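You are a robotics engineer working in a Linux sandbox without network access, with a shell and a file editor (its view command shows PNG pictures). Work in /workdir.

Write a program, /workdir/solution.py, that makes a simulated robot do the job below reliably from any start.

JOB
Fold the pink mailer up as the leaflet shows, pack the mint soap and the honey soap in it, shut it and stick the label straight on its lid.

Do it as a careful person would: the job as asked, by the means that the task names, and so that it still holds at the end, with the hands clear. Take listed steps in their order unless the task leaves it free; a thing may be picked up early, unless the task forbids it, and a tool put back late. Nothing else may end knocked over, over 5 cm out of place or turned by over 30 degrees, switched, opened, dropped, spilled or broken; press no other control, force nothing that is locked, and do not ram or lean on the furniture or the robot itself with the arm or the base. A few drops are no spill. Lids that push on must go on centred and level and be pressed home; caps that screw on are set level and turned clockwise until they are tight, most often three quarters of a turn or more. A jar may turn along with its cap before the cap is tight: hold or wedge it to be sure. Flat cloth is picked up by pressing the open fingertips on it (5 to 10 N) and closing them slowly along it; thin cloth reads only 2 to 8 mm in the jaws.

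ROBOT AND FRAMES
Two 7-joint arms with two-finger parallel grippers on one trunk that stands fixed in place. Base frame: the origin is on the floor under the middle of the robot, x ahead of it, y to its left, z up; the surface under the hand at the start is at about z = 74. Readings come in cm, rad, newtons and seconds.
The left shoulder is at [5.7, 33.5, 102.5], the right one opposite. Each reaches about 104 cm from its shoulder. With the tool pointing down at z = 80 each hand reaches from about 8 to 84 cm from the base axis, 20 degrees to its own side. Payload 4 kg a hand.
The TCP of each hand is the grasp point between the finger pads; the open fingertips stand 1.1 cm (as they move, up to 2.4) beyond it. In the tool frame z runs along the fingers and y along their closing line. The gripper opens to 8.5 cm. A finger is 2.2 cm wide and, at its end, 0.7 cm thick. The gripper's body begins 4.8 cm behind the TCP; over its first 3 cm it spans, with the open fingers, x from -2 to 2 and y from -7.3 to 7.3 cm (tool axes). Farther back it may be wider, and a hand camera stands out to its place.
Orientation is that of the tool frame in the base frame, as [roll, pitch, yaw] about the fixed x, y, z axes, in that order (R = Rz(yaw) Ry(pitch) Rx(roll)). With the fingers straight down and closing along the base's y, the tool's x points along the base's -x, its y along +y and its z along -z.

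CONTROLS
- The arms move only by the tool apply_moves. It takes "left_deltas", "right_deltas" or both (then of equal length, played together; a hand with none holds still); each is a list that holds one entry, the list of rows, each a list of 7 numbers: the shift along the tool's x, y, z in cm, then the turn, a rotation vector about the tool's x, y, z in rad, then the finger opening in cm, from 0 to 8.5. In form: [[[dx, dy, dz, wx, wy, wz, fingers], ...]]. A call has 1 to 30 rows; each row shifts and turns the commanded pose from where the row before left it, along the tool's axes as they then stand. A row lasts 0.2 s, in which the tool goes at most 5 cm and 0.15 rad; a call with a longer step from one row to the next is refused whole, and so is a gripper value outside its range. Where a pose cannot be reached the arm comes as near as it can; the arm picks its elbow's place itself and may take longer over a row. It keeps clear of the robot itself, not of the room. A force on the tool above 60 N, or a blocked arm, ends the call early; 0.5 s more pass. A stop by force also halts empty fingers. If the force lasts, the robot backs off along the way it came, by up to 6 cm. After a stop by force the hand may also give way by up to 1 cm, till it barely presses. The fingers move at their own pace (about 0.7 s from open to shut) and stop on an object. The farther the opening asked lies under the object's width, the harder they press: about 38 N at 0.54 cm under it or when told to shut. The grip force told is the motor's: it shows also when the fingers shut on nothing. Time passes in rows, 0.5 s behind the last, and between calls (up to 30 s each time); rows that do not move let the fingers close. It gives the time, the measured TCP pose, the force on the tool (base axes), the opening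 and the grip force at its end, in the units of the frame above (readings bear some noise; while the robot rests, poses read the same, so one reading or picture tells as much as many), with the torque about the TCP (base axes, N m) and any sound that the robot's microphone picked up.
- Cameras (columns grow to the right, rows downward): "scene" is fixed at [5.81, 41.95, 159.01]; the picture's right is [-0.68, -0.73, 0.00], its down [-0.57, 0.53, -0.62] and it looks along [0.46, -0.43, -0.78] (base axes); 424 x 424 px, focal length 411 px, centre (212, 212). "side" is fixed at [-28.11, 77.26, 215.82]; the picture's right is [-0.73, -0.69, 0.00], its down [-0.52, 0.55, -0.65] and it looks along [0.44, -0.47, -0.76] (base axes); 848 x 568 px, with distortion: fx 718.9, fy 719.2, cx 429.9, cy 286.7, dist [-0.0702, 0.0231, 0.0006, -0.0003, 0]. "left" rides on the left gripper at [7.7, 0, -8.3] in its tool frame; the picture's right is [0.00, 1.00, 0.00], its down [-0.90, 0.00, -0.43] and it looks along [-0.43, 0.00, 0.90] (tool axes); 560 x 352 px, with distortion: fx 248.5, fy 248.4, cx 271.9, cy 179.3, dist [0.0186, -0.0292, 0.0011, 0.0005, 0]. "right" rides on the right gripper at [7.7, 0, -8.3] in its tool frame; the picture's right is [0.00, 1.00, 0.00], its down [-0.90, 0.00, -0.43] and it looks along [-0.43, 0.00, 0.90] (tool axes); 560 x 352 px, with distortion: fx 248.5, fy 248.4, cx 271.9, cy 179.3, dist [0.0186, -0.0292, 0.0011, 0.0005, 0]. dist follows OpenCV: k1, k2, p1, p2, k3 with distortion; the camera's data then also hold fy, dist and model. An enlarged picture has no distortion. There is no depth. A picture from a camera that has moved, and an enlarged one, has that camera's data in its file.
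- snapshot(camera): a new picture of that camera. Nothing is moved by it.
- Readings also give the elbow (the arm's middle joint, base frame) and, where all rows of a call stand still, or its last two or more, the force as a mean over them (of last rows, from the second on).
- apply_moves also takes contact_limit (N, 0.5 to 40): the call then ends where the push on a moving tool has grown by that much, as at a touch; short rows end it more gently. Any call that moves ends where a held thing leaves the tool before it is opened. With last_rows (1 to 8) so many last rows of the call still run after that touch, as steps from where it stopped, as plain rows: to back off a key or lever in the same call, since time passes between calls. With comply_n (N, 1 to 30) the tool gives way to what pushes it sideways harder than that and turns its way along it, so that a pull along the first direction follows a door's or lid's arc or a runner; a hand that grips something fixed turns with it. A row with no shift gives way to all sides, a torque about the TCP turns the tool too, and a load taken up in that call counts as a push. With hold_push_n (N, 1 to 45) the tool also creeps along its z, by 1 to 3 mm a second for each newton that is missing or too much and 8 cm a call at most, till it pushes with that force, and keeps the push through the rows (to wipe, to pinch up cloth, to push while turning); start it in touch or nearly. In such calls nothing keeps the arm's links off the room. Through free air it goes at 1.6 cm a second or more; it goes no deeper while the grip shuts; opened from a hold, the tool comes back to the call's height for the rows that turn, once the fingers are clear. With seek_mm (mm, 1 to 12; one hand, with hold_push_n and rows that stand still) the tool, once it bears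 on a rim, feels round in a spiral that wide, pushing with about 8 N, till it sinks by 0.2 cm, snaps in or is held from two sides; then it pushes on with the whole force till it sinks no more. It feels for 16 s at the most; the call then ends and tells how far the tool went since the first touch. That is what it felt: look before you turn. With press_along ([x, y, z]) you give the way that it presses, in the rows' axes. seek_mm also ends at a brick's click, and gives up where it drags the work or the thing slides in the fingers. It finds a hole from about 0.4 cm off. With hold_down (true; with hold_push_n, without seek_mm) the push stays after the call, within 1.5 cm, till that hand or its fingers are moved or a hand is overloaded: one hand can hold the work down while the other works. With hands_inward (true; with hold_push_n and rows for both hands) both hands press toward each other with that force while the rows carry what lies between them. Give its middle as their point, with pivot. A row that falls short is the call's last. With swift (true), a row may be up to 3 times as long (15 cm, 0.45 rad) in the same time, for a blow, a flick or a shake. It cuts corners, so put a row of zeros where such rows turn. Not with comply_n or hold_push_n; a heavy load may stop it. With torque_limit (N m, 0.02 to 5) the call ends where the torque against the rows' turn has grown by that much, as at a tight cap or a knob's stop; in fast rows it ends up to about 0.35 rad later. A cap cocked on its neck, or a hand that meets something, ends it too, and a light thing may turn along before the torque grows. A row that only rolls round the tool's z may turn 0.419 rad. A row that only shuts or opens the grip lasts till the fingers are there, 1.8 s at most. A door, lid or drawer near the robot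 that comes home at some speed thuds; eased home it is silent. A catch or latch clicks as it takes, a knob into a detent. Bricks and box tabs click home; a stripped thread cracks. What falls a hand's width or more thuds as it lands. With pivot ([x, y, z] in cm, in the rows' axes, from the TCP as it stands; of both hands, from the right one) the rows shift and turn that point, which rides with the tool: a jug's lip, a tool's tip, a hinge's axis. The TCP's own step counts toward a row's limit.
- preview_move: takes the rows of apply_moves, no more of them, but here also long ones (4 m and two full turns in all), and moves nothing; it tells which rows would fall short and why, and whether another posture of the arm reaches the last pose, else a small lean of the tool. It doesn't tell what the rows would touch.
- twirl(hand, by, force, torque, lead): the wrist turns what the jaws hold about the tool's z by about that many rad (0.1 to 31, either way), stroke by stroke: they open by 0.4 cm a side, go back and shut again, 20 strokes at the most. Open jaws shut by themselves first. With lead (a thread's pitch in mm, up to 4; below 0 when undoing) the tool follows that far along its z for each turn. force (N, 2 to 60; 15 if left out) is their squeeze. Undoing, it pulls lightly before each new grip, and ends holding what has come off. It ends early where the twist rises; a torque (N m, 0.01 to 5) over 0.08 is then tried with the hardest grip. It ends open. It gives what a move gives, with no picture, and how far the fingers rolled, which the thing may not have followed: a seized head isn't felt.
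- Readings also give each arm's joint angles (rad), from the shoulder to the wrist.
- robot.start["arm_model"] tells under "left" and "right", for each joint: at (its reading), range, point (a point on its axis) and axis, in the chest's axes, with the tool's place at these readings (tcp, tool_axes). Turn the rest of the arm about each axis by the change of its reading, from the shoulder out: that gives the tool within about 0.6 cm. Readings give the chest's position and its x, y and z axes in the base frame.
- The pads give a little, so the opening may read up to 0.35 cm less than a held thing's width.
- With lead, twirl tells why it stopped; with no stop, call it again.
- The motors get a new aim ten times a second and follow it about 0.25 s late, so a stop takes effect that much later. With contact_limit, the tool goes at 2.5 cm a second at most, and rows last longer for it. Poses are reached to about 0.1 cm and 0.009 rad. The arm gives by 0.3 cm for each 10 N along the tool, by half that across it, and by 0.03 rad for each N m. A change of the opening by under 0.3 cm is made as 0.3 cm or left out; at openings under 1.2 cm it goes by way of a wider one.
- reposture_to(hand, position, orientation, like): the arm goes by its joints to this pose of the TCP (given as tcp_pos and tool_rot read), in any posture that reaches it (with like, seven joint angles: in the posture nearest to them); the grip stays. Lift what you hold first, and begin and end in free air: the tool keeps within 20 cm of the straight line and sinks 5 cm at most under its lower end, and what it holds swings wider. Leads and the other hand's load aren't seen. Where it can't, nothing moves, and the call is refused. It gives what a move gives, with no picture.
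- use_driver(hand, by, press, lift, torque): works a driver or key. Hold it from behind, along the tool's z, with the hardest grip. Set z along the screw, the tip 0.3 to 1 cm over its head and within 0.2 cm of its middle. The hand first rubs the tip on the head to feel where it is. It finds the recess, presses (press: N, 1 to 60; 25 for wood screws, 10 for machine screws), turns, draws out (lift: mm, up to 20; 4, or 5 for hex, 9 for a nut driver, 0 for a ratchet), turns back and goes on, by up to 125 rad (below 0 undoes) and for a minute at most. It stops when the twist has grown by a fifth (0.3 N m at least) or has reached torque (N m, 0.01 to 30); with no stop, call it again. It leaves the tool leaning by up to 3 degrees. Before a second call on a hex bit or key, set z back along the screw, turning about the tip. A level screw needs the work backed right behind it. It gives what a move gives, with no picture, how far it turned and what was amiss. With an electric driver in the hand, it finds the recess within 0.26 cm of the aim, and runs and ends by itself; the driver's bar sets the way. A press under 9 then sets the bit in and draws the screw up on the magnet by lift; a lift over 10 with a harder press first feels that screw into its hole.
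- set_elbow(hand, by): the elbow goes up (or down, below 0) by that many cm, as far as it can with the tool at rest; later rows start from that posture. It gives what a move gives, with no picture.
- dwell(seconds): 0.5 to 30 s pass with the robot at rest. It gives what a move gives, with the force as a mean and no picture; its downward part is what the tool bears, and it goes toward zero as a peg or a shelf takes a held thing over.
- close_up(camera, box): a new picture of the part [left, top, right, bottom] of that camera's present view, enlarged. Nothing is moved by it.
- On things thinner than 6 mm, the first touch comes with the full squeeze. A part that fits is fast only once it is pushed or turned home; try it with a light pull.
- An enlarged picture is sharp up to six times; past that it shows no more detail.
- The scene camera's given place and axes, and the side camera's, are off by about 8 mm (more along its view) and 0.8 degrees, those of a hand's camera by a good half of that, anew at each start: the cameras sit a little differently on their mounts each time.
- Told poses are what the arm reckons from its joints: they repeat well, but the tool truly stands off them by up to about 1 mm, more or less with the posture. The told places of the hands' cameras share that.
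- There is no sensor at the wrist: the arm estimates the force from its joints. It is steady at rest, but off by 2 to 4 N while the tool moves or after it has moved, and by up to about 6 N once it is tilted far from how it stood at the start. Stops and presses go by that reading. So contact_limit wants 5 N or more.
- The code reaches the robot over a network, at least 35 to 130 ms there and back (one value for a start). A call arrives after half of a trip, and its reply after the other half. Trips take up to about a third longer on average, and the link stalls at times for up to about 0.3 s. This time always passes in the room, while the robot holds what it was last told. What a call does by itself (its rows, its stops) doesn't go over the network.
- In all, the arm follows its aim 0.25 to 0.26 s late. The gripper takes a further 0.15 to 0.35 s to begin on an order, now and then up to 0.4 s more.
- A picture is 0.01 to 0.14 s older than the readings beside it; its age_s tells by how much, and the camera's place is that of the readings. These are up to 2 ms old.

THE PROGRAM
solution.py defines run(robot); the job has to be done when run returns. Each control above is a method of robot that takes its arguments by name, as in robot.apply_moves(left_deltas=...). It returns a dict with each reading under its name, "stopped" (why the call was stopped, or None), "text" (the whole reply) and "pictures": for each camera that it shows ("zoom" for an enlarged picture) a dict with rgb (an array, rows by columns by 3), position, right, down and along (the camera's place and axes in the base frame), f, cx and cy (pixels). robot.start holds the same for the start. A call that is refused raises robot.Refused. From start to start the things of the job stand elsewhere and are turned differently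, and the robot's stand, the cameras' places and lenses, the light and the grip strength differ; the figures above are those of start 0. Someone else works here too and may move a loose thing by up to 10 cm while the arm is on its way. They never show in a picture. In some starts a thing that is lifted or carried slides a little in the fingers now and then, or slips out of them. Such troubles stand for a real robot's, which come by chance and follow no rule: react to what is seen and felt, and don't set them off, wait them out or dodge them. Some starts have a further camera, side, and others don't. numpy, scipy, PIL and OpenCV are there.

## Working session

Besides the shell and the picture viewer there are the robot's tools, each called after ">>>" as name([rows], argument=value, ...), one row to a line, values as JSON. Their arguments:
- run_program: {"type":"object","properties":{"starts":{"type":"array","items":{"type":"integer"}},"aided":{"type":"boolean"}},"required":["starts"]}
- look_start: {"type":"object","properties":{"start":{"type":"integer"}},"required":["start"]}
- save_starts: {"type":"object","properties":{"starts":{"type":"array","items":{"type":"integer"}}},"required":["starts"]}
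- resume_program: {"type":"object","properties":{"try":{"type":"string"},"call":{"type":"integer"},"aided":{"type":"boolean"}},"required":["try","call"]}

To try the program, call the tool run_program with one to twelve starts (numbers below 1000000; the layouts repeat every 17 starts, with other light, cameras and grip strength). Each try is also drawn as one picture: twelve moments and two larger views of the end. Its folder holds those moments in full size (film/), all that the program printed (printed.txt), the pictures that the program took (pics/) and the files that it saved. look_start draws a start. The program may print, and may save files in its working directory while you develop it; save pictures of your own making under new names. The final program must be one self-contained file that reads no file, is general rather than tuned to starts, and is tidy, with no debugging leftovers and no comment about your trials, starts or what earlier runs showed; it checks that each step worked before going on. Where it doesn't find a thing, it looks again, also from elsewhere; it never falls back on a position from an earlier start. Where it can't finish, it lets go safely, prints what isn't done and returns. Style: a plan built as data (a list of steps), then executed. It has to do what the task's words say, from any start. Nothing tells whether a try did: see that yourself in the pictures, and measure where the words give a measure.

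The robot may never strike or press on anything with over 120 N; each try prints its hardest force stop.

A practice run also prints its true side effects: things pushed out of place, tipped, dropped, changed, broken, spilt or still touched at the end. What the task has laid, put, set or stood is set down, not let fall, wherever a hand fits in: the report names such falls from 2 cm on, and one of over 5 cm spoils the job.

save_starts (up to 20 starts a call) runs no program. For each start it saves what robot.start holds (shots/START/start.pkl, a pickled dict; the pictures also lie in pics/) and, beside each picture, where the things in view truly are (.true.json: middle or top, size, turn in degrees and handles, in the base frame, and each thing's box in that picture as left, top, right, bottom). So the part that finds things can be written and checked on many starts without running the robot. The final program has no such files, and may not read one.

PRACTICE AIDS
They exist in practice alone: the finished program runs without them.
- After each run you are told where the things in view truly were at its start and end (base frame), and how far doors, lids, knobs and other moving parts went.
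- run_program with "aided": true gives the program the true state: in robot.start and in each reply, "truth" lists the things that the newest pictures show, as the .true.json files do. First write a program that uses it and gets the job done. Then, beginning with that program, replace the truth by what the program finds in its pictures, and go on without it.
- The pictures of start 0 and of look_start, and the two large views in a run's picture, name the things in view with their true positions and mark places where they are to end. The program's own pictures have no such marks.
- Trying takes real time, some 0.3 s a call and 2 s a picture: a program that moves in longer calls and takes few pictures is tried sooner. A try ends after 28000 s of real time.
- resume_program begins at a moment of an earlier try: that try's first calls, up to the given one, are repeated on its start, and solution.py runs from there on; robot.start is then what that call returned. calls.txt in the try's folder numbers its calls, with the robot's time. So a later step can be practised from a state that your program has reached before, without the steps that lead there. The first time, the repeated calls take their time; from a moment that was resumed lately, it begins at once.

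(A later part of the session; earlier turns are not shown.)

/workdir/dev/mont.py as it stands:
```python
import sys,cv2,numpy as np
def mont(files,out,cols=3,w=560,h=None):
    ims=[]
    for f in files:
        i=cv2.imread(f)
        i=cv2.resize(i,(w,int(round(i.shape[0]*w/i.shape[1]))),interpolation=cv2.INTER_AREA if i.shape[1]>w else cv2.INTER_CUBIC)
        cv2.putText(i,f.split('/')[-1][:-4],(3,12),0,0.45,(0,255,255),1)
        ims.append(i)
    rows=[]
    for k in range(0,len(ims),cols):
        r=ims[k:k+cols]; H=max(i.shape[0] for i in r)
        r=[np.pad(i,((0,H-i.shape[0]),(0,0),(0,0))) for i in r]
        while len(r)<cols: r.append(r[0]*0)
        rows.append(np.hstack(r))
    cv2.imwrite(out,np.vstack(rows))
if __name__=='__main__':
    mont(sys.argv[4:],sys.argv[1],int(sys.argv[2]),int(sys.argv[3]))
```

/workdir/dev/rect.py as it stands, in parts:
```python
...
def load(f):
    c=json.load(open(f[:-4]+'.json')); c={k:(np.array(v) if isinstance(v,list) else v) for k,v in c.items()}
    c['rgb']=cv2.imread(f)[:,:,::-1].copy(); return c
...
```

```bash
cd /workdir && for r in 025 028 030 031 032 034 040 041; do echo "== $r"; grep -v '^import\|^from' runs/${r}_start1/solution.py; done; echo; cat runs/028_start1/printed.txt | cut -c1-170 | head -80
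```

```text
== 025
def run(robot):
    j = Job(robot); b = j.b
    j.locate()
    j.grip_front(-1)
    j.drag(-1, 48, 3)
    j.ears(1)
    j.let_go(-1); j.go(-1, j.at(-1, -4, 22, 15, -90, 0, 30))
    j.locate()
    j.grip_front(1)
    j.ears(-1)
    j.let_go(1); j.rep('end', 'side')
== 028
def run(robot):
    j = s = Job(robot); b = j.b
    j.locate()
    def over(a, r, y, lean):
        return s.touching(s.at(-1, 4.9 + r * cos(a), y, r * sin(a), -90, 0, lean), [sin(a), 0, -cos(a)])
    s.go(-1, [over(138, 4.8, 0, 10)], step=1.5); s.rep('138')
    for a in (146, 152, 158):
        s.go(-1, [over(a, 4.8, 0, 10)], step=0.5); s.rep(str(a))
    s.r.dwell(seconds=10)
    s.go(-1, [over(137, 4.6, 0, 10), over(132, 12, 0, 10), over(120, 17, 0, 10), over(100, 19, 0, 10), over(80, 19, 0, 10), over(80, 23, 0, 10)], step=2); s.rep('rest', 'side')
    s.go(1, mod(s.cmd(1), UP * 2.5)); s.go(1, s.back_off(1, 10)); s.rep('free')
    j.locate()
    j.grip_front(-1)
    j.drag(-1, 48, 3)
    j.ears(1)
    j.let_go(-1); j.go(-1, j.at(-1, -4, 22, 15, -90, 0, 30))
    j.locate()
    j.grip_front(1)
    j.ears(-1)
    j.let_go(1); j.go(1, j.at(1, -4, 22, 20, -90, 0, 30))
    j.locate()
    j.grip_front(-1)
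    j.nudge(1, 92)
    j.wall(1)
    j.let_go(1); j.rep('end', 'side')
== 030
def run(robot):
    j = s = Job(robot); b = j.b
    j.locate()
    print(b.last['left_joint angles'], b.last['right_joint angles'])
    for side in (-1, 1):
        b.by(NAME[side], UP * 8)
        b.ready(NAME[side], s.at(side, -4, 24, 24, -90, 0, 20))
    for side in (-1, 1):
        q = s.at(side, -0.5, 8.85, 5.8, -90, -8, 0)
        s.go(side, [mod(q, UP * 8), mod(q, UP * 0.6)]); s.rep('over', 'side')
        for d in (0.2, 0.6, 1.0, 1.5):
            s.go(side, mod(q, -UP * d), step=0.3); s.rep('press %.2f' % (b.now(NAME[side])[2] - 74))
        s.go(side, [mod(q, UP * 8), s.at(side, -4, 24, 24, -90, 0, 20)]); s.rep('off', 'side')
    b.zoom('side', s.F.pt(0, 0, 3), 14); b.zoom('scene', s.F.pt(0, 0, 3), 14)
== 031
def run(robot):
    j = s = Job(robot); b = j.b
    j.locate()
    j.grip_front(-1)
    j.nudge(1, 92)
    j.wall(1)
    j.let_go(-1); j.ready(-1, j.at(-1, 0, 0, 0, 0, 0, 45))
    j.locate()
    j.grip_front(1)
    j.wall(-1)
    j.let_go(1); j.ready(-1, j.at(-1, 0, 0, 0, -90, 0, 20)); j.rep('end', 'side')
    j.locate()
    j.soap('honey soap', 2.2, 4.3)
    j.soap('mint soap', -2.0)
    j.ready(1, j.at(1, 0, 0, 0, -90, 0, 20))
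    b.zoom('side', s.F.pt(0, 0, 3), 14); b.zoom('scene', s.F.pt(0, 0, 3), 14)
== 032
def run(robot):
    j = s = Job(robot); b = j.b
    s.F = b.F = Frame(47.9, 3.0, 74, 0)
    j.locate()
    b.cmd['left'][6] = 0
    j.wall(-1)
    j.let_go(1); j.ready(-1, j.at(-1, 0, 0, 0, -90, 0, 20)); j.rep('end', 'side')
    j.locate()
    j.soap('honey soap', 2.2, 4.3)
    j.soap('mint soap', -2.0)
    j.ready(1, j.at(1, 0, 0, 0, -90, 0, 20))
    b.zoom('side', s.F.pt(0, 0, 3), 14); b.zoom('scene', s.F.pt(0, 0, 3), 14)
== 034
def run(robot):
    j = s = Job(robot); b = j.b
    j.locate()
    j.ready(-1, j.at(-1, 0, 0, 0, -90, 0, 70))
    j.grip_lid(1)
    j.wing(-1); j.rep('', 'side')
    j.tuck(-1)
    j.grip_front(-1, lean=10, y=3, z=3.1)
    j.let_go(1, 4, 10)
    j.wing(1); j.rep('', 'side')
    j.shut(-1)
    robot.dwell(seconds=10); j.rep('end', 'side')
== 040
def run(robot):
    j = s = Job(robot); b = j.b
    s.F = b.F = F = Frame(46.8, 2.6, 74, 4)
    b.cmd['left'][6] = 0
    def lab(tag, pic=True):
        r = robot.snapshot(camera='scene')
        for t in r['truth']:
            if t['name'] == 'label': print('   ', tag, F.loc(np.array(t['centre'])), t['yaw'] + 90 - F.yaw, t['tilt'], t['size'], t['foot_top_z'], end=' ')
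        print('   F', b.force('left'), b.force('right'), b.last['left_grip_width'], b.sounds); b.sounds = []
        if pic: b.zoom('left', F.pt(0, -2.2, 6.5), 7)
    phi = -45; u = np.array([cos(phi), sin(phi)])
    def pose(z, tilt, g=0, back=0, x=None):
        x = 3.5 - math.sqrt(5.45 ** 2 - min(z, 3.6) ** 2) if x is None else x
        q = F(0, 0, 0, phi - 90, *(-88 * u), g)
        R = Rot.from_rotvec(F.M[:, 1] * tilt, degrees=True).as_matrix() @ axes(q)
        return from_tcp(F.pt(x, -0.7, 5.72 + z) - R[:, 2] * (tip_len(g) + back), R, g, q[3])
    b.move(left=[pose(10, 0), pose(8, 33), pose(4.5, 33)]); lab('over')
    b.move(left=pose(3.6, 33), step=0.5); lab('3.6')
    b.move(left=[pose(3, 33), pose(2.5, 33)], step=0.5); lab('2.5')
    b.move(left=[pose(2, 33), pose(1.5, 33)], step=0.5); lab('1.5')
    q = F(2.4, -2.2, 5.72, 90, 0, -10, 0)
    b.ready('right', mod(q, [0, -18, 18]))
    b.move(right=[mod(q, UP * 12), mod(q, UP * 1)]); b.move(right=mod(q, -UP * 0.4), step=0.4); lab('pinned')
    b.move(left=pose(1.5, 33, 1.3), rest=2); lab('open')
    b.move(left=pose(1.5, 33, 1.3, 1.5), step=0.5); lab('back1.5')
    b.move(left=pose(1.5, 33, 1.3, 5), step=0.7); lab('back5')
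    b.move(right=mod(q, UP * 3)); lab('lifted')
== 041
def run(robot):
    j = s = Job(robot); b = j.b
    s.F = b.F = F = Frame(46.8, 2.6, 74, 4)
    t = {t['name']: t for t in robot.snapshot(camera='scene')['truth']}['label']
    L = Frame(*t['centre'], t['yaw'] + 90)
    def lab(tag, G=F, pic=True):
        r = robot.snapshot(camera='scene')
        for t in r['truth']:
            if t['name'] == 'label': print('   ', tag, G.loc(np.array(t['centre'])), t['yaw'] + 90 - G.yaw, t['tilt'], t['size'], t['foot_top_z'], end=' ')
        print('   F', b.force('left'), b.force('right'), b.last['left_grip_width'], b.sounds); b.sounds = []
        if pic:
            q = b.now('left'); b.zoom('left', q[:3] + axes(q)[:, 2] * 2, 7)
    phi = -60; u = np.array([cos(phi), sin(phi)])
    def pick(back, up, g):
        q = L(-2.3, 1.3, up, phi - 90, *(-78 * u), g)
        return mod(q, -axes(q)[:, 2] * back)
    def pose(z, tilt, g=0, back=0):
        x = 3.5 - math.sqrt(5.75 ** 2 - min(z, 3.8) ** 2)
        q = F(0, 0, 0, phi - 90, *(-88 * u), g)
        R = Rot.from_rotvec(F.M[:, 1] * tilt, degrees=True).as_matrix() @ axes(q)
        return from_tcp(F.pt(x, -0.9, 5.72 + z) - R[:, 2] * (tip_len(g) + back), R, g, q[3])
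    b.by('right', [0, -22, 14]); b.ready('right', P(58, -42, 104, 90))
    b.by('left', UP * 10)
    b.ready('left', mod(pick(30, 6, 2.2), [6, 0, 0]))
    b.move(left=[pick(4, 8, 2.2), pick(4, 0.3, 2.2)], rest=2)
    b.move(left=pick(0, 0.3, 2.2), step=1); lab('open', L)
    j.pinch(1); lab('shut', L)
    b.by('left', UP * 2, step=0.5); b.by('left', UP * 4); lab('up', L)
    b.move(left=[pose(8, 15), pose(7, 35), pose(4.8, 35)]); lab('over')
    b.move(left=pose(3.8, 35), step=0.5); lab('3.8')
    b.move(left=[pose(3.3, 35), pose(2.8, 35), pose(2.1, 35)], step=0.5); lab('2.1')
    q = F(2.6, -2.6, 5.72, 90, 0, -15, 0)
    b.move(right=[mod(q, [0, -18, 20]), mod(q, UP * 12), mod(q, UP * 1)]); b.move(right=mod(q, -UP * 0.4), step=0.4); lab('pinned')
    b.move(left=pose(2.1, 35, 1.3), rest=2); lab('open')
    b.move(left=pose(2.1, 35, 1.3, 1.5), step=0.5); lab('back1.5')
    b.move(left=pose(2.1, 35, 1.3, 5), step=0.7); lab('back5')
    b.move(right=mod(q, UP * 3)); lab('lifted')

138 t183 l[ 0  1 33] r[2 1 2] | bw 137 fw 84 lfe -1 lwt 1 l 2 box [0.  0.  0.1] 0/0
146 t184 l[ 0  1 33] r[5 2 3] | bw 142 fw 84 lbe -4 lfe -1 lwt 1 l 2 rbe -2 box [0.  0.  0.1] 0/0
152 t185 l[ 0  1 33] r[ 6 -1  6] | bw 146 fw 84 lbe -8 lfe -1 lwt 1 l 2 rbe -7 box [0.  0.  0.1] 0/0
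158 t186 l[ 0  1 33] r[ 5 -1  8] | bw 149 fw 84 lbe -14 lfe -1 lwt 1 l 2 rbe -14 box [0.  0.  0.1] 0/0
rest t201 l[ 0  1 33] r[3 1 0] | bw 92 fw 80 lbe -12 lfe -1 lwt 1 l 2 tf 1 box [0.  0.  0.1] 0/0
free t203 l[ 0 -3  0] r[2 1 0] | bw 92 fw 80 lbe -12 lfe -1 lwt 1 l 2 tf 1 box [0.  0.  0.1] 0/0
grip 0.20 t210 l[ 1 -2  0] r[ 2  0 -2] | bw 90 fw 86 lwt 1 l 1 rbe -12 rfe -1 box [-0.1  0.   0.1] -1/0
dragged t211 l[ 1 -2  0] r[0 0 2] | bw 90 fw 86 lfe -1 l 1 rbe -12 rfe -1 box [-0.1  0.   0.1] 0/0
90 t217 l[4 3 7] r[-5 -5  3] | bw 90 fw 87 lbe 79 lfe -1 lwt 1 rfe -1 box [-0.7 -0.1  0.1] 1/0
back ear t220 l[-6  9 19] r[ 0 -4  2] | bw 86 fw 86 lbe 155 lfe -1 lwt 1 l 1 rfe -1 box [-0.2 -0.4  0.1] -1/0
rest t225 l[ 0 -2 -1] r[ 2 -1  1] | bw 84 fw 86 lbe 89 lfe -1 lwt 1 rfe -1 box [-0.1  0.   0.1] 0/0
front ear t230 l[1 0 0] r[2 1 0] | bw 84 fw 86 lbe 89 lfe 158 lwt 1 rfe -1 box [-0.2  0.   0.1] 0/0
rest t235 l[ 0 -1 -2] r[ 1  2 -1] | bw 84 fw 86 lbe 89 lfe 90 rbe -12 rfe -1 box [-0.1 -0.1  0.1] 0/0
grip 0.20 t248 l[ 1 -2  1] r[ 0  0 -1] | bw 84 fw 86 lbe 89 lfe 90 lwt 1 rfe -1 box [0.1 0.1 0.1] 2/0
90 t256 l[ 0 -1  1] r[ 3 -1  0] | bw 92 fw 86 lbe 89 lfe 90 rbe 88 rfe -1 box [0.1 0.1 0.1] 2/0
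back ear t259 l[ 0 -1 -1] r[ 1  2 -1] | bw 84 fw 86 lbe 89 lfe 90 rbe 150 rfe -1 box [0.1 0.1 0.1] 2/0
rest t264 l[ 0 -1  0] r[ 3  1 -2] | bw 80 fw 86 lbe 89 lfe 90 lwt 1 rbe 85 rfe -1 box [0.1 0.1 0.1] 2/0
front ear t269 l[ 0 -1  0] r[ 0 -1  0] | bw 80 fw 86 lbe 89 lfe 90 lwt 1 rbe 85 rfe 162 box [0.  0.1 0.1] 1/0
rest t274 l[ 1 -1  0] r[ 0  3 -1] | bw 80 fw 86 lbe 89 lfe 90 lwt 1 rbe 85 rfe 93 box [0.1 0.1 0.1] 1/0
grip 0.20 t288 l[ 1 -1  0] r[ 2 -1 -2] | bw 80 fw 86 lbe 88 lfe 90 rbe 85 rfe 93 box [-0.1 -0.1  0.1] -1/0
nudged t293 l[ 2 -1 -1] r[1 1 5] | bw 92 fw 86 lfe 90 l 2 rbe 85 rfe 93 tf 1 box [-0.1 -0.1  0.1] -1/0
rest t295 l[-1 -1  0] r[1 0 4] | bw 92 fw 86 lfe 89 l 2 rbe 85 rfe 93 tf 1 box [-0.1 -0.1  0.1] -1/0
under t302 l[ 0  4 11] r[2 0 3] | bw 91 fw 86 lwt 1 l 1 rbe 85 rfe 93 row 12 box [-0.1 -0.3  1.9] -1/12
28 t304 l[2 0 0] r[ 1 -3  2] | bw 91 fw 86 lbe 88 lfe 89 liw 20 low 20 lwt 19 rbe 85 rfe 93 row 1 box [-0.2  0.   0.1] 0/0
90 t305 l[1 0 0] r[1 1 2] | bw 90 fw 86 lbe 89 lfe 89 liw 8 low 88 lwt 9 rbe 85 rfe 93 row 1 box [-0.1  0.   0.1] -1/0
k2 t307 l[1 1 1] r[ 2 -1  1] | bw 90 fw 86 lbe 90 lfe 90 liw 20 low 90 lwt 42 rbe 85 rfe 93 row 1 box [-0.1 -0.1  0.1] -1/0
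k3 t308 l[1 0 2] r[3 2 3] | bw 90 fw 86 lbe 90 lfe 90 liw 18 low 90 lwt 77 rbe 85 rfe 93 row 1 box [-0.1  0.   0.1] -1/0
k4 t309 l[1 0 2] r[2 1 3] | bw 90 fw 86 lbe 90 lfe 90 liw 22 low 90 lwt 103 rbe 85 rfe 93 row 1 box [-0.2  0.   0.1] 0/0
k5 t311 l[0 2 4] r[1 3 4] | bw 90 fw 86 lbe 90 lfe 90 liw 48 low 90 lwt 103 rbe 85 rfe 93 row 1 box [-0.2  0.   0.1] 0/0
k6 t312 l[ 0  1 12] r[1 3 3] | bw 90 fw 86 lbe 90 lfe 90 liw 81 low 90 lwt 86 rbe 85 rfe 93 row 1 box [-0.2  0.   0.1] 0/0
pinch 0.64 t313 l[-1  2 15] r[1 2 3] | bw 90 fw 86 lbe 90 lfe 90 liw 106 low 90 lwt 75 rbe 85 rfe 93 row 1 box [-0.2  0.   0.1] 0/0
t313.2 l [-0.26  8.87  0.55] e [ 0.12 -0.01 -0.73] F [-1.4  1.9 14.6] g 0.64 oF [1. 2. 3.] | bw 90 fw 86 lbe 90 lfe 90 liw 106 low 90 lwt 75 rbe 85 rfe 93 row 1 box [-0.2
end t317 l[1 0 0] r[3 2 5] | bw 90 fw 86 lbe 89 lfe 89 liw 97 low 90 lwt 82 rbe 85 rfe 93 row 1 box [-0.1  0.   0.1] -1/0
```

```bash
cd /workdir && cat > dev/scat.py <<'E'
import pickle,cv2,numpy as np,sys
tiles=[]
for s,cam in ((4,'right'),(13,'left'),(17,'right'),(28,'right'),(1009,'right'),(12,'right')):
    st=pickle.load(open(f'shots/{s}/start.pkl','rb'))
    rgb=st['pictures'][cam]['rgb']; im=cv2.GaussianBlur(rgb.astype(np.float32),(0,0),.7)
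    L=np.log(im+1); r=(L[...,0]-L[...,1]).ravel(); b=(L[...,2]-L[...,1]).ravel(); g=L[...,1].ravel()
    m=(r-b>.45)
    r=r-np.median(r[m])+.29; b=b-np.median(b[m])-.38; g=g-np.median(g[m])
    a=np.full((350,280,3),255,np.uint8); c=a.copy()
    k=im[...,1].ravel()>40
    u=np.clip(((r+.35)*300).astype(int),0,279); v=np.clip(((.25-b)*300).astype(int),0,349); w=np.clip(((1-g)*150).astype(int),0,349)
    a[v[k],u[k]]=rgb.reshape(-1,3)[k,::-1]; c[w[k],u[k]]=rgb.reshape(-1,3)[k,::-1]
    for t in np.arange(-.3,.6,.1): cv2.line(a,(int((t+.35)*300),345),(int((t+.35)*300),349),0); 
    for t in np.arange(-.9,.3,.1): cv2.line(a,(0,int((.25-t)*300)),(4,int((.25-t)*300)),0)
    tiles.append(np.hstack([rgb[:350,:,::-1][:,::2],a,c]))
cv2.imwrite('pics/m.png',np.vstack([np.hstack(tiles[i:i+2]) for i in range(0,6,2)]))
E
python dev/scat.py
```

```text
(no output)
```

View /workdir/pics/m.png

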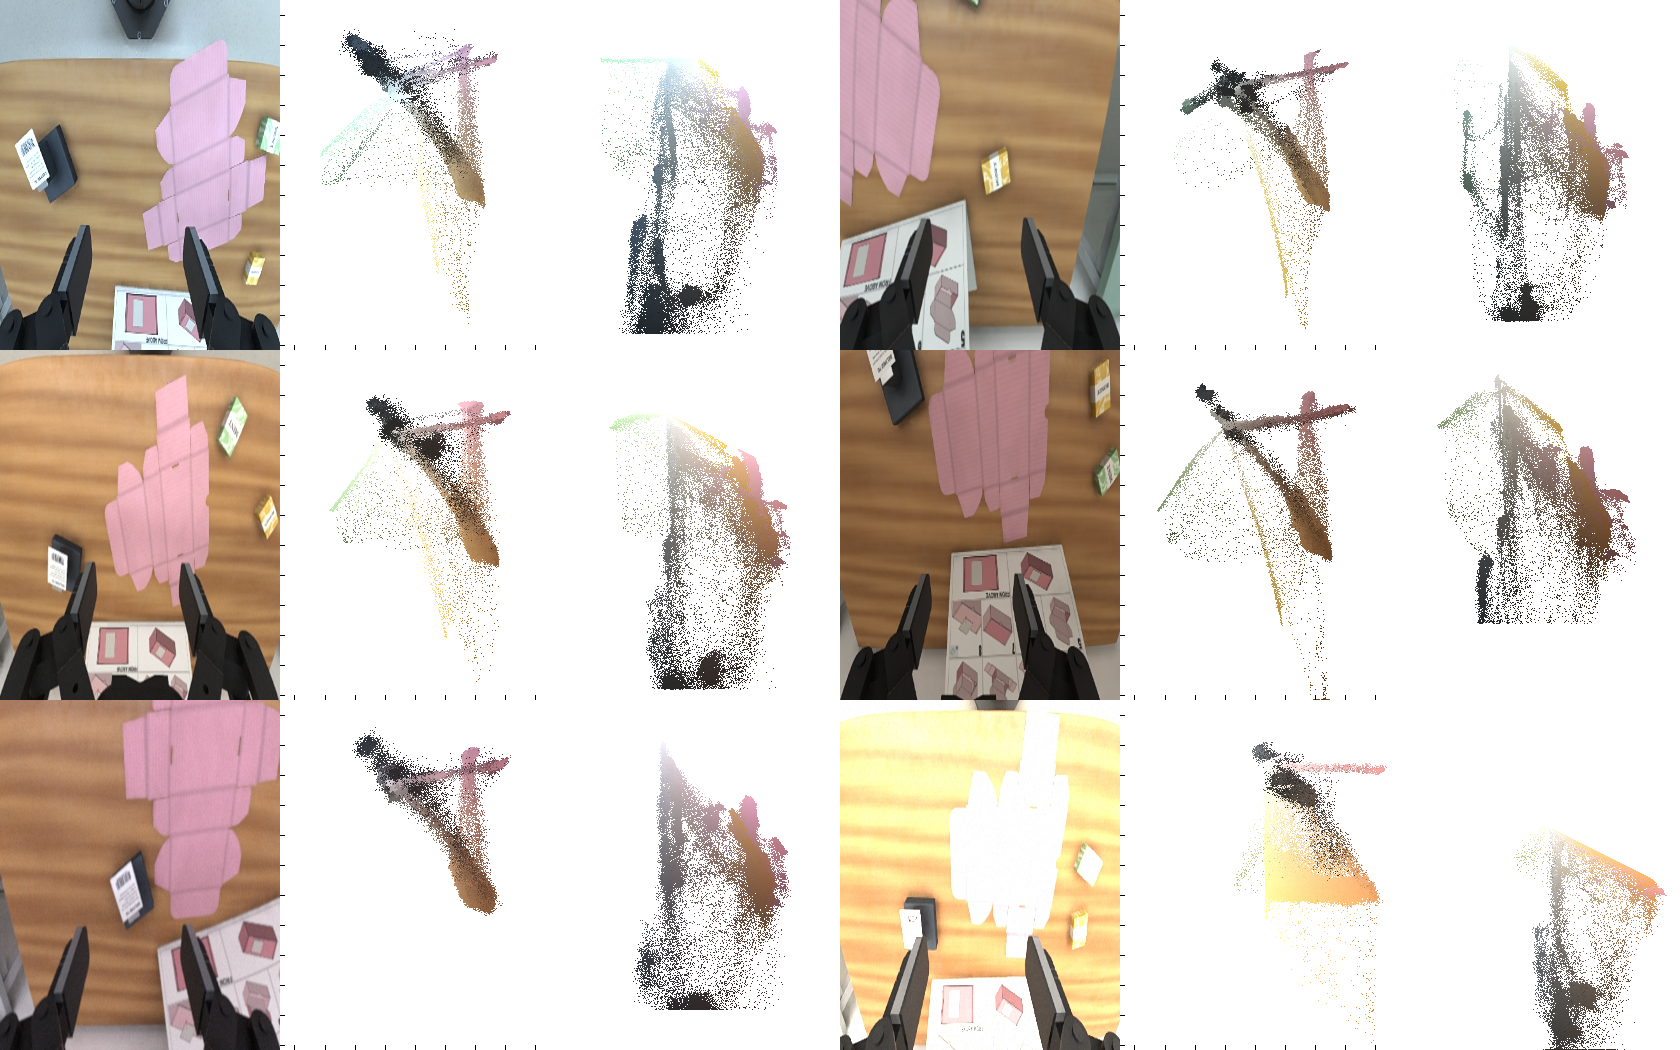

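```bash
cd /workdir && python - <<'E'
import json,glob
names=set()
for s in range(17):
    T={}
    for f in glob.glob(f'shots/{s}/pics/*.true.json'):
        for t in json.load(open(f))['things']: T[t['name']]=t
    names|=set(T)
    print(s,[ (n[:6],T[n]['centre'][:2],T[n]['yaw']) for n in ('pink mailer','mint soap','honey soap','label') if n in T], [(n,T[n]) for n in T if 'leaf' in n])
print(names)
for s in (29,46,63,1015):
    T={}
    for f in glob.glob(f'shots/{s}/pics/*.true.json'):
        for t in json.load(open(f))['things']: T[t['name']]=t
    print(s,[ (n[:6],T[n]['centre'][:2],T[n]['yaw']) for n in ('pink mailer','mint soap','honey soap','label') if n in T])
E
python dev/mont.py pics/m.png 2 848 shots/{2,11,16,9}/pics/000_side.png
```

```text
0 [('pink m', [53.2, 4.1], -165.0), ('mint s', [38.8, 17.8], 150.0), ('honey ', [53.0, 35.5], -131.0), ('label', [60.1, -35.9], -107.0)] []
1 [('pink m', [44.2, 3.5], -73.0), ('mint s', [58.9, 30.0], 132.0), ('honey ', [47.2, 33.5], 43.0), ('label', [59.0, -26.0], -76.0)] []
2 [('pink m', [32.6, 4.7], -57.0), ('mint s', [35.2, 35.6], -26.0), ('honey ', [50.1, 22.9], 15.0), ('label', [40.1, -30.9], -98.0)] [('mailer leaflet', {'name': 'mailer leaflet', 'centre': [72.1, 5.0, 87.3], 'size': [42.0, 19.3, 26.5], 'yaw': -87.0, 'tilt': 0, 'foot_top_z': [74.0, 100.5], 'box': [-64, 164, 197, 442]})]
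3 [('pink m', [35.6, 8.3], -41.0), ('mint s', [30.8, 36.6], 166.0), ('honey ', [41.8, 44.0], -176.0), ('label', [30.9, -18.1], -124.0)] []
4 [('pink m', [53.1, 21.2], 106.0), ('mint s', [39.8, 38.9], -98.0), ('honey ', [66.7, 44.3], -5.0), ('label', [42.0, -29.4], -68.0)] []
5 [('pink m', [55.7, 4.8], -91.0), ('mint s', [61.2, 30.6], -138.0), ('honey ', [51.7, 29.9], 7.0), ('label', [53.1, -28.4], -60.0)] []
6 [('pink m', [41.4, -3.6], -86.0), ('mint s', [46.0, 29.6], 86.0), ('honey ', [32.3, 27.3], -114.0), ('label', [57.8, -23.7], -65.0)] []
7 [('pink m', [38.7, -14.4], -127.0), ('mint s', [35.8, 31.9], -43.0), ('honey ', [62.0, 18.3], 121.0), ('label', [43.6, -42.1], -116.0)] []
8 [('pink m', [40.3, 3.2], -92.0), ('mint s', [58.4, 30.7], -158.0), ('honey ', [47.1, 41.4], -120.0), ('label', [51.1, -24.7], -98.0)] []
9 [('pink m', [43.5, -0.4], -150.0), ('mint s', [48.1, 23.7], -151.0), ('honey ', [37.5, 18.0], 16.0), ('label', [40.9, -40.8], -72.0)] []
10 [('pink m', [45.1, -16.0], -133.0), ('mint s', [41.3, 14.2], -117.0), ('honey ', [67.8, 13.5], -68.0), ('label', [51.1, -43.4], -118.0)] []
11 [('pink m', [39.3, 5.2], -171.0), ('mint s', [46.4, 37.5], 132.0), ('honey ', [34.1, 30.2], -157.0), ('label', [29.7, -28.9], -70.0)] [('mailer leaflet', {'name': 'mailer leaflet', 'centre': [71.0, 5.6, 87.3], 'size': [42.0, 19.3, 26.5], 'yaw': -88.0, 'tilt': 0, 'foot_top_z': [74.0, 100.5], 'box': [-61, 191, 268, 422]})]
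12 [('pink m', [50.7, 1.3], 178.0), ('mint s', [51.0, 21.1], -113.0), ('honey ', [63.9, 22.3], -167.0), ('label', [58.9, -34.9], -92.0)] []
13 [('pink m', [45.2, 0.6], -23.0), ('mint s', [37.2, 32.9], -110.0), ('honey ', [59.7, 40.5], 107.0), ('label', [41.8, -31.9], -79.0)] []
14 [('pink m', [49.8, -8.3], 76.0), ('mint s', [42.0, 32.8], -119.0), ('honey ', [31.1, 14.2], 26.0), ('label', [39.2, -32.6], -122.0)] []
15 [('pink m', [51.6, 0.8], 80.0), ('mint s', [42.3, 26.6], 62.0), ('honey ', [32.5, 27.8], 88.0), ('label', [36.2, -31.2], -100.0)] []
16 [('pink m', [33.2, -3.3], -92.0), ('mint s', [42.4, 30.4], 71.0), ('honey ', [54.8, 16.3], 30.0), ('label', [43.1, -35.7], -75.0)] [('mailer leaflet', {'name': 'mailer leaflet', 'centre': [73.3, 0.4, 87.3], 'size': [42.0, 19.3, 26.5], 'yaw': -96.0, 'tilt': 0, 'foot_top_z': [74.0, 100.5], 'box': [-69, 190, 314, 453]})]
{'pink mailer lid', 'pink mailer right back ear', 'pink mailer right lid wing', 'label stand', 'pink mailer left outer wall', 'mint soap', 'pink mailer tuck flap', 'pink mailer inside', 'pink mailer right outer wall', 'pink mailer right front ear', 'pink mailer back wall', 'pink mailer left wall top', 'pink mailer left lid wing', 'pink mailer right wall top', 'honey soap', 'pink mailer left front ear', 'pink mailer right inner wall', 'pink mailer left back ear', 'mailer leaflet', 'pink mailer front wall', 'label', 'pink mailer', 'pink mailer left inner wall'}
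29 [('pink m', [50.7, 1.3], 178.0), ('mint s', [51.0, 21.1], -113.0), ('honey ', [63.9, 22.3], -167.0), ('label', [58.9, -34.9], -92.0)]
46 [('pink m', [50.7, 1.3], 178.0), ('mint s', [51.0, 21.1], -113.0), ('honey ', [63.9, 22.3], -167.0), ('label', [58.9, -34.9], -92.0)]
63 [('pink m', [50.7, 1.3], 178.0), ('mint s', [51.0, 21.1], -113.0), ('honey ', [63.9, 22.3], -167.0), ('label', [58.9, -34.9], -92.0)]
1015 [('pink m', [50.7, 1.3], 178.0), ('mint s', [51.0, 21.1], -113.0), ('honey ', [63.9, 22.3], -167.0), ('label', [58.9, -34.9], -92.0)]
```

View /workdir/pics/m.png

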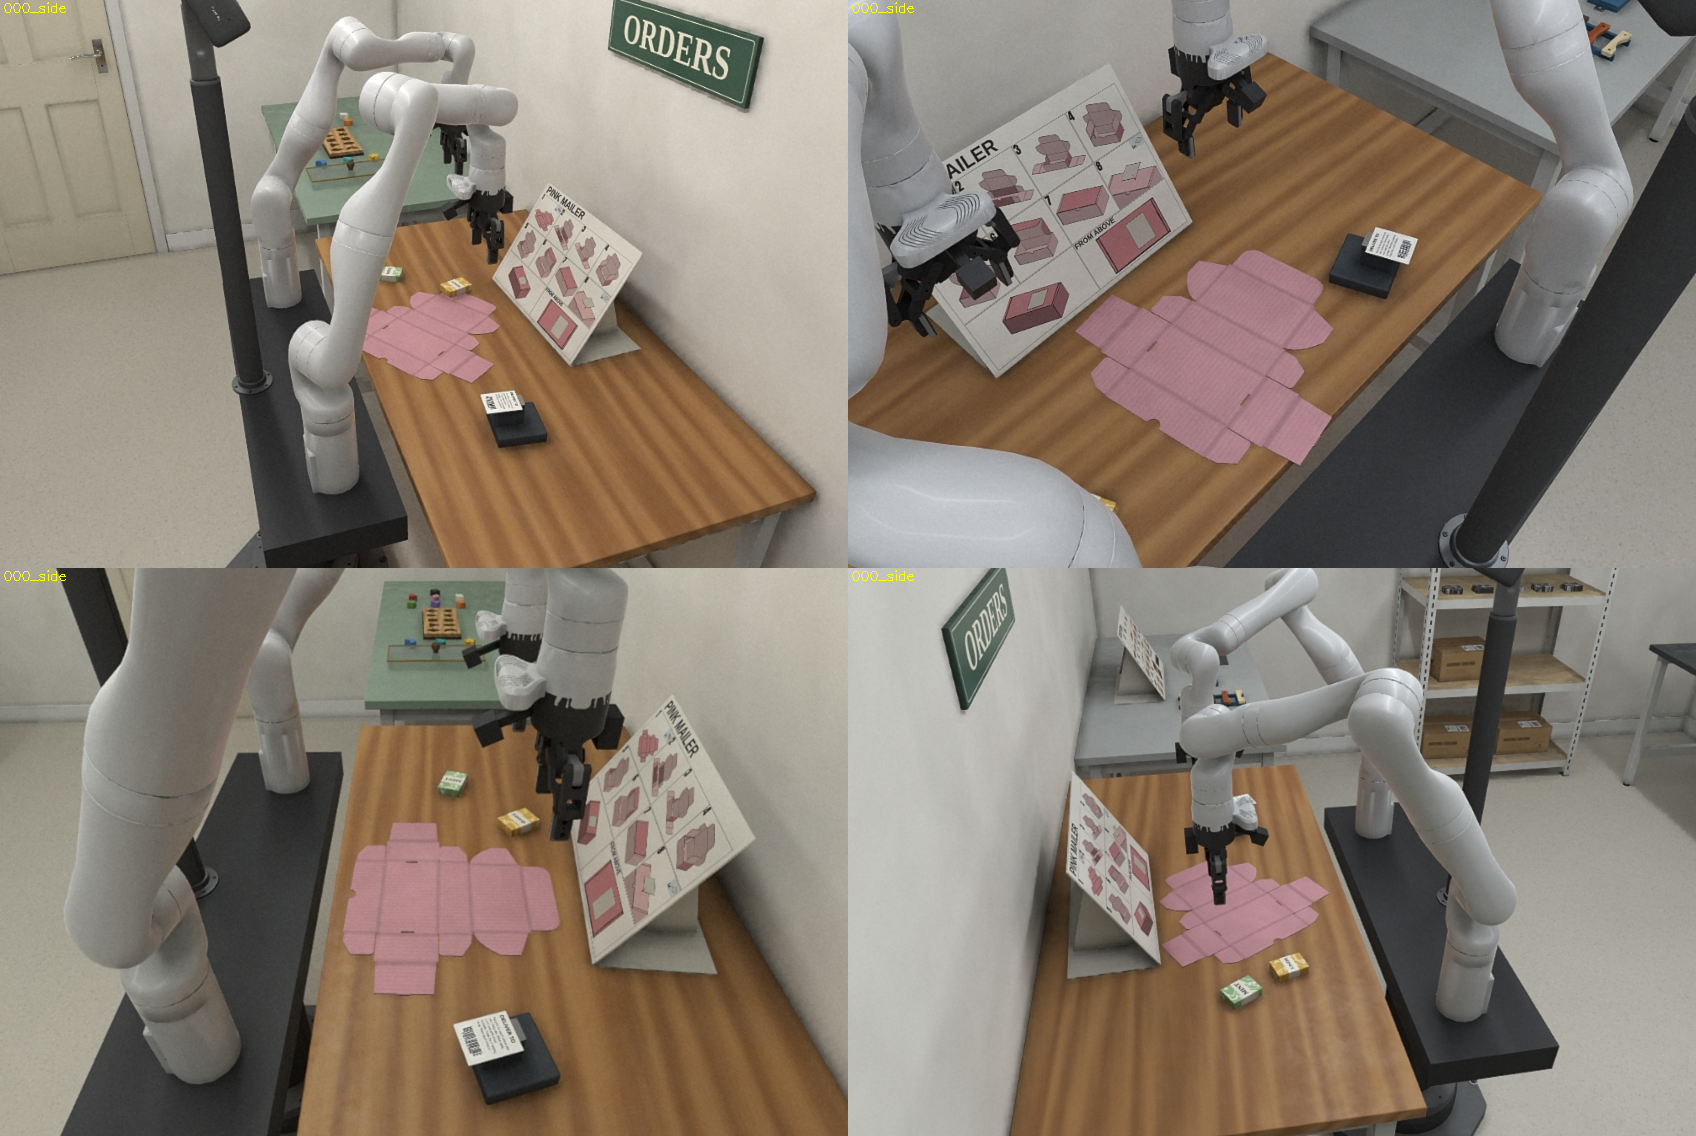

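```bash
cd /workdir && python - <<'E'
import pickle,numpy as np
for s,uv in ((2,(252,383)),(11,(1497-848,552)),(16,(200,880-568)),(9,(1455-848,892-568))):
    c=pickle.load(open(f'shots/{s}/start.pkl','rb'))['pictures']['side']
    d=np.array(c['along'])+np.array(c['right'])*(uv[0]-c['cx'])/c['f']+np.array(c['down'])*(uv[1]-c['cy'])/c['f']
    p=np.array(c['position']); print(s,p+d*(74.5-p[2])/d[2])
st=pickle.load(open('shots/2/start.pkl','rb')); print(st.keys()); print(st['arm_model']['left'])
E
cat runs/034_start1/printed.txt | cut -c1-200; tail -5 runs/034_start1/calls.txt | cut -c1-200; cat runs/032_start1/printed.txt | cut -c1-150
```

```text
2 [-5.63184391 -0.8404286  74.5       ]
11 [-7.69804731 -1.72010824 74.5       ]
16 [-3.50707729  1.47666001 74.5       ]
9 [-6.75987959 -3.0797639  74.5       ]
dict_keys(['stopped', 'text', 'time', 'left_tcp_pos', 'left_tool_rot', 'left_wrist_force', 'left_moment', 'left_grip_width', 'left_gripper_force', 'left_joint angles', 'left_elbow', 'right_tcp_pos', 'right_tool_rot', 'right_wrist_force', 'right_moment', 'right_grip_width', 'right_gripper_force', 'right_joint angles', 'right_elbow', 'chest position', 'chest axes', 'pictures', 'arm_model'])
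{'at': [0.26145, 0.53128, 0.72606, 1.33465, -0.34854, 1.40342, -2.68938], 'range': [[-3.05433, 3.05433], [-2.19911, 2.19911], [-3.05433, 3.05433], [0.03491, 2.53073], [-3.05433, 3.05433], [-2.04204, 2.04204], [-3.05433, 3.05433]], 'point': [[6.0, 33.0, -12.84], [6.14, 33.52, 0.0], [16.6, 31.38, 18.14], [27.13, 28.07, 36.06], [45.84, 36.49, 32.37], [55.25, 41.04, 30.61], [55.26, 41.02, 13.86]], 'axis': [[0.0, 0.0, -1.0], [0.2586, 0.966, 0.0], [0.4894, -0.131, 0.8621], [-0.3596, 0.8704, 0.3364], [0.8869, 0.4308, -0.1666], [-0.437, 0.8995, -0.0003], [0.0002, -0.0003, -1.0]], 'slides': [False, False, False, False, False, False, False], 'tcp': [55.26, 41.02, -0.34], 'tool_axes': [[-1.0, 0.0, -0.0002], [0.0, 1.0, -0.0003], [0.0002, -0.0003, -1.0]]}
lid 0.20 t485 l[ 2 -2  1] r[1 0 1] | bw 90 fw 89 lbe 89 lfe 89 liw 90 low 90 lwt 89 box [-0.  -0.5  0.1] 0/0
90 t493 l[ 2 -1  0] r[ 2 -2  0] | lbe 89 liw 90 llwg 1 low 90 lwt 89 rfe 89 riw 91 rlwg 99 row 90 rwt 88 box [-0.  -0.4  0.1] 0/0
150 t494 l[ 4 -2  0] r[-2  0  1] | lbe 89 liw 90 low 90 lwt 89 riw 91 rlwg 146 row 90 rwt 88 box [ 0.2 -0.5  0.1] 0/0
pinch 0.87 t496 l[ 2 -3 -1] r[0 1 2] | lbe 89 liw 90 low 90 lwt 89 riw 91 rlwg 168 row 90 rwt 88 box [ 0.1 -0.5  0.1] 0/0
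wing t499 l[ 3 -3  0] r[1 0 0] | lbe 89 liw 90 low 90 lwt 89 riw 91 rlwg 87 row 90 rwt 88 box [ 0.1 -0.5  0.1] 0/0
 t499 l[ 3 -3  0] r[1 0 0] | lbe 89 liw 90 low 90 lwt 89 riw 91 rlwg 87 row 90 rwt 88 box [ 0.1 -0.5  0.1] 0/0
tuck t511 l[ 2 -2  1] r[0 0 2] | bw 90 lbe 89 lfe 89 liw 90 low 90 lwt 89 rlwg 87 rwt 88 tf 110 box [ 0.1 -0.5  0.1] 0/0
rest t513 l[ 2 -2  0] r[ 0  0 -1] | bw 90 fw 89 lbe 89 lfe 89 liw 90 low 90 lwt 89 rlwg 87 tf 55 box [ 0.1 -0.5  0.1] 0/0
grip 0.20 t524 l[ 2 -3  0] r[3 1 0] | fw 89 lbe 89 liw 90 lwt 89 l 1 rfe 89 riw 91 row 90 rwt 88 tf 128 box [-0.  -0.5  0.1] 0/0
90 t536 l[ 3 -1  0] r[ 0 -2 -1] | fw 90 lbe 89 liw 90 llwg 76 low 90 lwt 89 rfe 89 riw 91 rlwg 87 row 90 rwt 88 box [-0.  -0.6  0.2] 0/1
150 t538 l[ 0 -2  1] r[ 1 -2 -1] | fw 89 lbe 89 liw 90 llwg 133 low 90 lwt 89 l -3 rfe 89 riw 91 row 90 rwt 88 box [-0.  -0.6  0.1] 0/0
pinch 0.84 t539 l[ 0 -4  0] r[ 1  0 -1] | fw 89 lbe 89 liw 90 llwg 162 low 90 lwt 89 rfe 89 riw 91 row 90 rwt 88 box [-0.  -0.6  0.1] 0/0
wing t542 l[ 2 -2  1] r[ 0 -1 -1] | bw 89 fw 89 lbe 89 llwg 84 lwt 89 l -1 rfe 89 riw 91 rlwg 87 row 90 rwt 88 box [-0.  -0.6  0.1] 0/0
 t542 l[ 2 -2  1] r[ 0 -1 -1] | bw 89 fw 89 lbe 89 llwg 84 lwt 89 l -1 rfe 89 riw 91 rlwg 87 row 90 rwt 88 box [-0.  -0.6  0.1] 0/0
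held t545 l[ 2 -3  2] r[0 0 0] | fw 89 lbe 89 lfe 89 liw 90 llwg 84 low 90 lwt 89 rfe 89 riw 91 row 90 rwt 88 box [-0.  -0.6  0.1] 0/0
vee t551 l[ 1 -3  2] r[ 2 -1  3] | bw 89 fw 89 lbe 89 lfe 89 liw 90 llwg 84 low 90 lwt 89 l 2 rlwg 87 tf 108 box [-0.1 -0.6  0.1] 0/0
a24 t553 l[ 1 -3  2] r[5 1 1] | bw 91 fw 89 lbe 89 lfe 89 liw 90 llwg 84 low 90 lwt 89 l 21 rlwg 87 tf 113 box [-0.1 -0.6  0.1] 0/0
a48 t555 l[ 2 -3  1] r[2 0 2] | bw 91 fw 89 lbe 89 lfe 89 liw 90 llwg 88 low 90 lwt 89 l 45 rlwg 88 tf 114 box [-0.1 -0.6  0.1] 0/0
a60 t556 l[ 2 -3  1] r[1 3 3] | bw 91 fw 89 lbe 89 lfe 89 liw 90 llwg 88 low 90 lwt 89 l 58 rlwg 88 tf 114 box [-0.  -0.6  0.1] 0/0
a68 t557 l[ 2 -2  2] r[1 1 2] | bw 91 fw 89 lbe 89 lfe 89 liw 90 llwg 88 low 90 lwt 89 l 65 rlwg 88 tf 111 box [ 0.1 -0.6  0.1] 0/0
top t559 l[ 2 -2  2] r[3 2 1] | bw 91 fw 89 lbe 89 lfe 89 liw 90 llwg 88 low 90 lwt 89 l 65 rlwg 88 tf 105 box [-0.6 -0.6  0.1] 2/0
91 t560 l[ 2 -2  2] r[2 1 3] | bw 91 fw 89 lbe 89 lfe 89 liw 90 llwg 89 low 90 lwt 89 l 90 rlwg 89 tf 90 box [-1.1 -0.6  0.1] 3/0
home t561 l[ 2 -2  2] r[1 1 6] | bw 91 fw 89 lbe 89 lfe 89 liw 90 llwg 89 low 90 lwt 89 l 91 rlwg 89 tf 88 box [-1.1 -0.6  0.1] 3/0
free t563 l[ 2 -2  2] r[2 1 0] | bw 91 fw 89 lbe 89 lfe 89 liw 90 llwg 89 low 90 lwt 89 l 91 rwt 88 tf 88 box [-1.1 -0.6  0.1] 3/0
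end t566 l[ 4 -4  0] r[1 1 0] | bw 91 fw 89 lbe 89 lfe 89 liw 90 llwg 89 low 90 lwt 89 l 91 rwt 88 tf 88 box [-1.1 -0.6  0.1] 3/0
259 563.0 s snapshot
260 563.9 s apply_moves
261 565.8 s apply_moves
262 576.4 s dwell
263 576.4 s snapshot
under t368 l[ 0 -2  0] r[4 0 2] | bw 90 fw 89 lbe 89 lfe 89 liw 90 low 90 lwt 89 rbe 84 row 8 rwt 1 box [0.  0.7 3.4] 1/22
52 t370 l[0 2 7] r[ 1 -1  0] | fw 90 lbe 89 lfe 89 liw 90 low 90 lwt 89 rfe 93 riw 6 row 50 rwt 7 box [0.  0.1 0.1] 0/0
90 t372 l[1 0 1] r[2 0 0] | fw 89 lfe 89 liw 90 low 90 lwt 89 rbe 89 rfe 93 riw 4 row 86 rwt 5 box [0.  0.1 0.1] 0/0
k4 t374 l[ 0 -1  2] r[ 2 -1  0] | fw 89 lfe 89 liw 90 low 90 lwt 89 rbe 90 rfe 93 riw 11 row 90 rwt 96 box [0.  0.1 0.1] 0/0
k6 t376 l[0 0 0] r[ 2  0 -1] | fw 89 lfe 89 liw 90 low 90 lwt 89 rbe 90 rfe 92 riw 59 row 90 rwt 102 box [0.  0.  0.1] 0/0
pinch 0.64 t378 l[-1 -1  2] r[3 1 4] | fw 89 lfe 89 liw 90 low 90 lwt 89 rbe 90 rfe 90 riw 107 row 90 rwt 73 box [0.  0.1 0.1] 0/0
load t379 l[0 0 1] r[-1 -3 20] | fw 89 lfe 89 liw 90 low 90 lwt 89 rbe 90 rfe 90 riw 107 row 90 rwt 73 box [0.  0.1 0.1] 0/0
slip t381 l[ 0 -1  1] r[ 1  1 -1] | fw 89 lbe 89 lfe 89 liw 90 low 90 lwt 89 rbe 89 rfe 89 riw 105 row 90 rwt 74 box [0.  0.1 0.1] 0/0
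off t384 l[ 1 -1  3] r[ 2  3 -1] | fw 89 lbe 89 lfe 89 liw 90 low 90 lwt 89 rfe 89 riw 105 row 90 rwt 74 box [0.  0.1 0.1] 0/0
press t386 l[ 1 -1  1] r[ 0 -1  8] | fw 89 lfe 89 liw 90 low 90 lwt 89 rbe 89 rfe 89 riw 104 row 90 rwt 74 box [0.  0.1 0.1] 0/0
press t387 l[ 1 -1  3] r[-2 -2 17] | fw 89 lfe 89 liw 90 low 90 lwt 89 rbe 90 rfe 90 riw 105 row 90 rwt 74 box [0.  0.1 0.1] 0/0
pinch 0.64 t392 l[1 1 2] r[ 2 -1  0] | fw 89 lfe 89 liw 90 low 90 lwt 89 rbe 90 rfe 90 riw 106 row 90 rwt 74 box [0.  0.1 0.1] 1/0
load t394 l[1 1 2] r[-1 -3 16] | fw 89 lfe 89 liw 90 low 90 lwt 89 rbe 90 rfe 90 riw 106 row 90 rwt 74 box [0.  0.2 0.1] 1/0
slip t396 l[ 1 -1  0] r[ 3  0 -1] | fw 89 lbe 89 lfe 89 liw 90 low 90 lwt 89 rbe 89 rfe 89 riw 102 row 90 rwt 77 box [0.  0.1 0.1] 0/0
off t398 l[ 1 -1  2] r[0 1 0] | fw 89 lbe 89 lfe 89 liw 90 low 90 lwt 89 rfe 89 riw 102 row 90 rwt 77 box [0.  0.1 0.1] 1/0
press t401 l[ 1 -1  0] r[ 2 -1  5] | fw 89 lfe 89 liw 90 low 90 lwt 89 rbe 89 rfe 89 riw 91 row 90 rwt 88 box [0.  0.1 0.1] 1/0 heard: click
end t415 l[ 0 -1  0] r[ 2  2 -1] | bw 90 fw 89 lbe 89 lfe 89 liw 90 low 90 lwt 89 l 1 rwt 88 box [0.  0.1 0.1] 0/0
{'name': 'honey soap', 'centre': [47.2, 33.5, 75.0], 'size': [7.0, 4.8, 2.0], 'yaw': 43.0, 'tilt': 0, 'foot_top_z': [74.0, 76.0]}
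soap 4.79 t426 l[ 0  1 -2] r[2 1 0] | bw 90 fw 89 lbe 89 lfe 89 liw 90 low 90 lwt 89 rwt 88 box [0.  0.  0.1] 0/0
put t431 l[ 1  0 -1] r[ 1  1 -1] | bw 90 fw 89 lbe 89 lfe 89 liw 90 low 90 lwt 89 l 1 rfe 89 riw 91 row 90 box [0.  0.  0.1] 0/0
pushed t434 l[0 0 0] r[1 1 0] | bw 90 fw 89 lbe 89 lfe 89 liw 90 low 90 lwt 89 l 1 riw 91 rwt 88 box [0.  0.  0.1] 0/0
packed t436 l[ 0  0 -1] r[1 1 0] | bw 90 fw 89 lbe 89 lfe 89 liw 90 low 90 lwt 89 l 1 rwt 88 box [0.  0.  0.1] 0/0
{'name': 'mint soap', 'centre': [58.9, 30.0, 75.0], 'size': [7.0, 4.8, 2.0], 'yaw': 132.0, 'tilt': 0, 'foot_top_z': [74.0, 76.0]}
soap 4.79 t452 l[ 0  1 -1] r[0 1 0] | bw 90 lbe 89 lfe 89 liw 90 low 90 lwt 89 l 1 rwt 88 box [0.  0.  0.1] 0/0
put t460 l[0 0 0] r[0 1 0] | bw 90 fw 89 lfe 89 liw 90 low 90 l 1 rbe 89 rfe 89 riw 91 row 90 rwt 88 box [0.  0.  0.1] 0/0
packed t463 l[ 0 -1  0] r[0 1 1] | bw 90 fw 89 lwt 89 l 1 rbe 89 rfe 89 riw 91 row 90 rwt 88 box [0.  0.  0.1] 0/0
   pic | lbe 89 lfe 89 liw 90 low 90 lwt 89 rfe 89 row 90 rwt 88 box [0.  0.  0.1] 0/0
   pic | lbe 89 lfe 89 liw 90 low 90 lwt 89 rfe 89 row 90 rwt 88 box [0.  0.  0.1] 0/0
```

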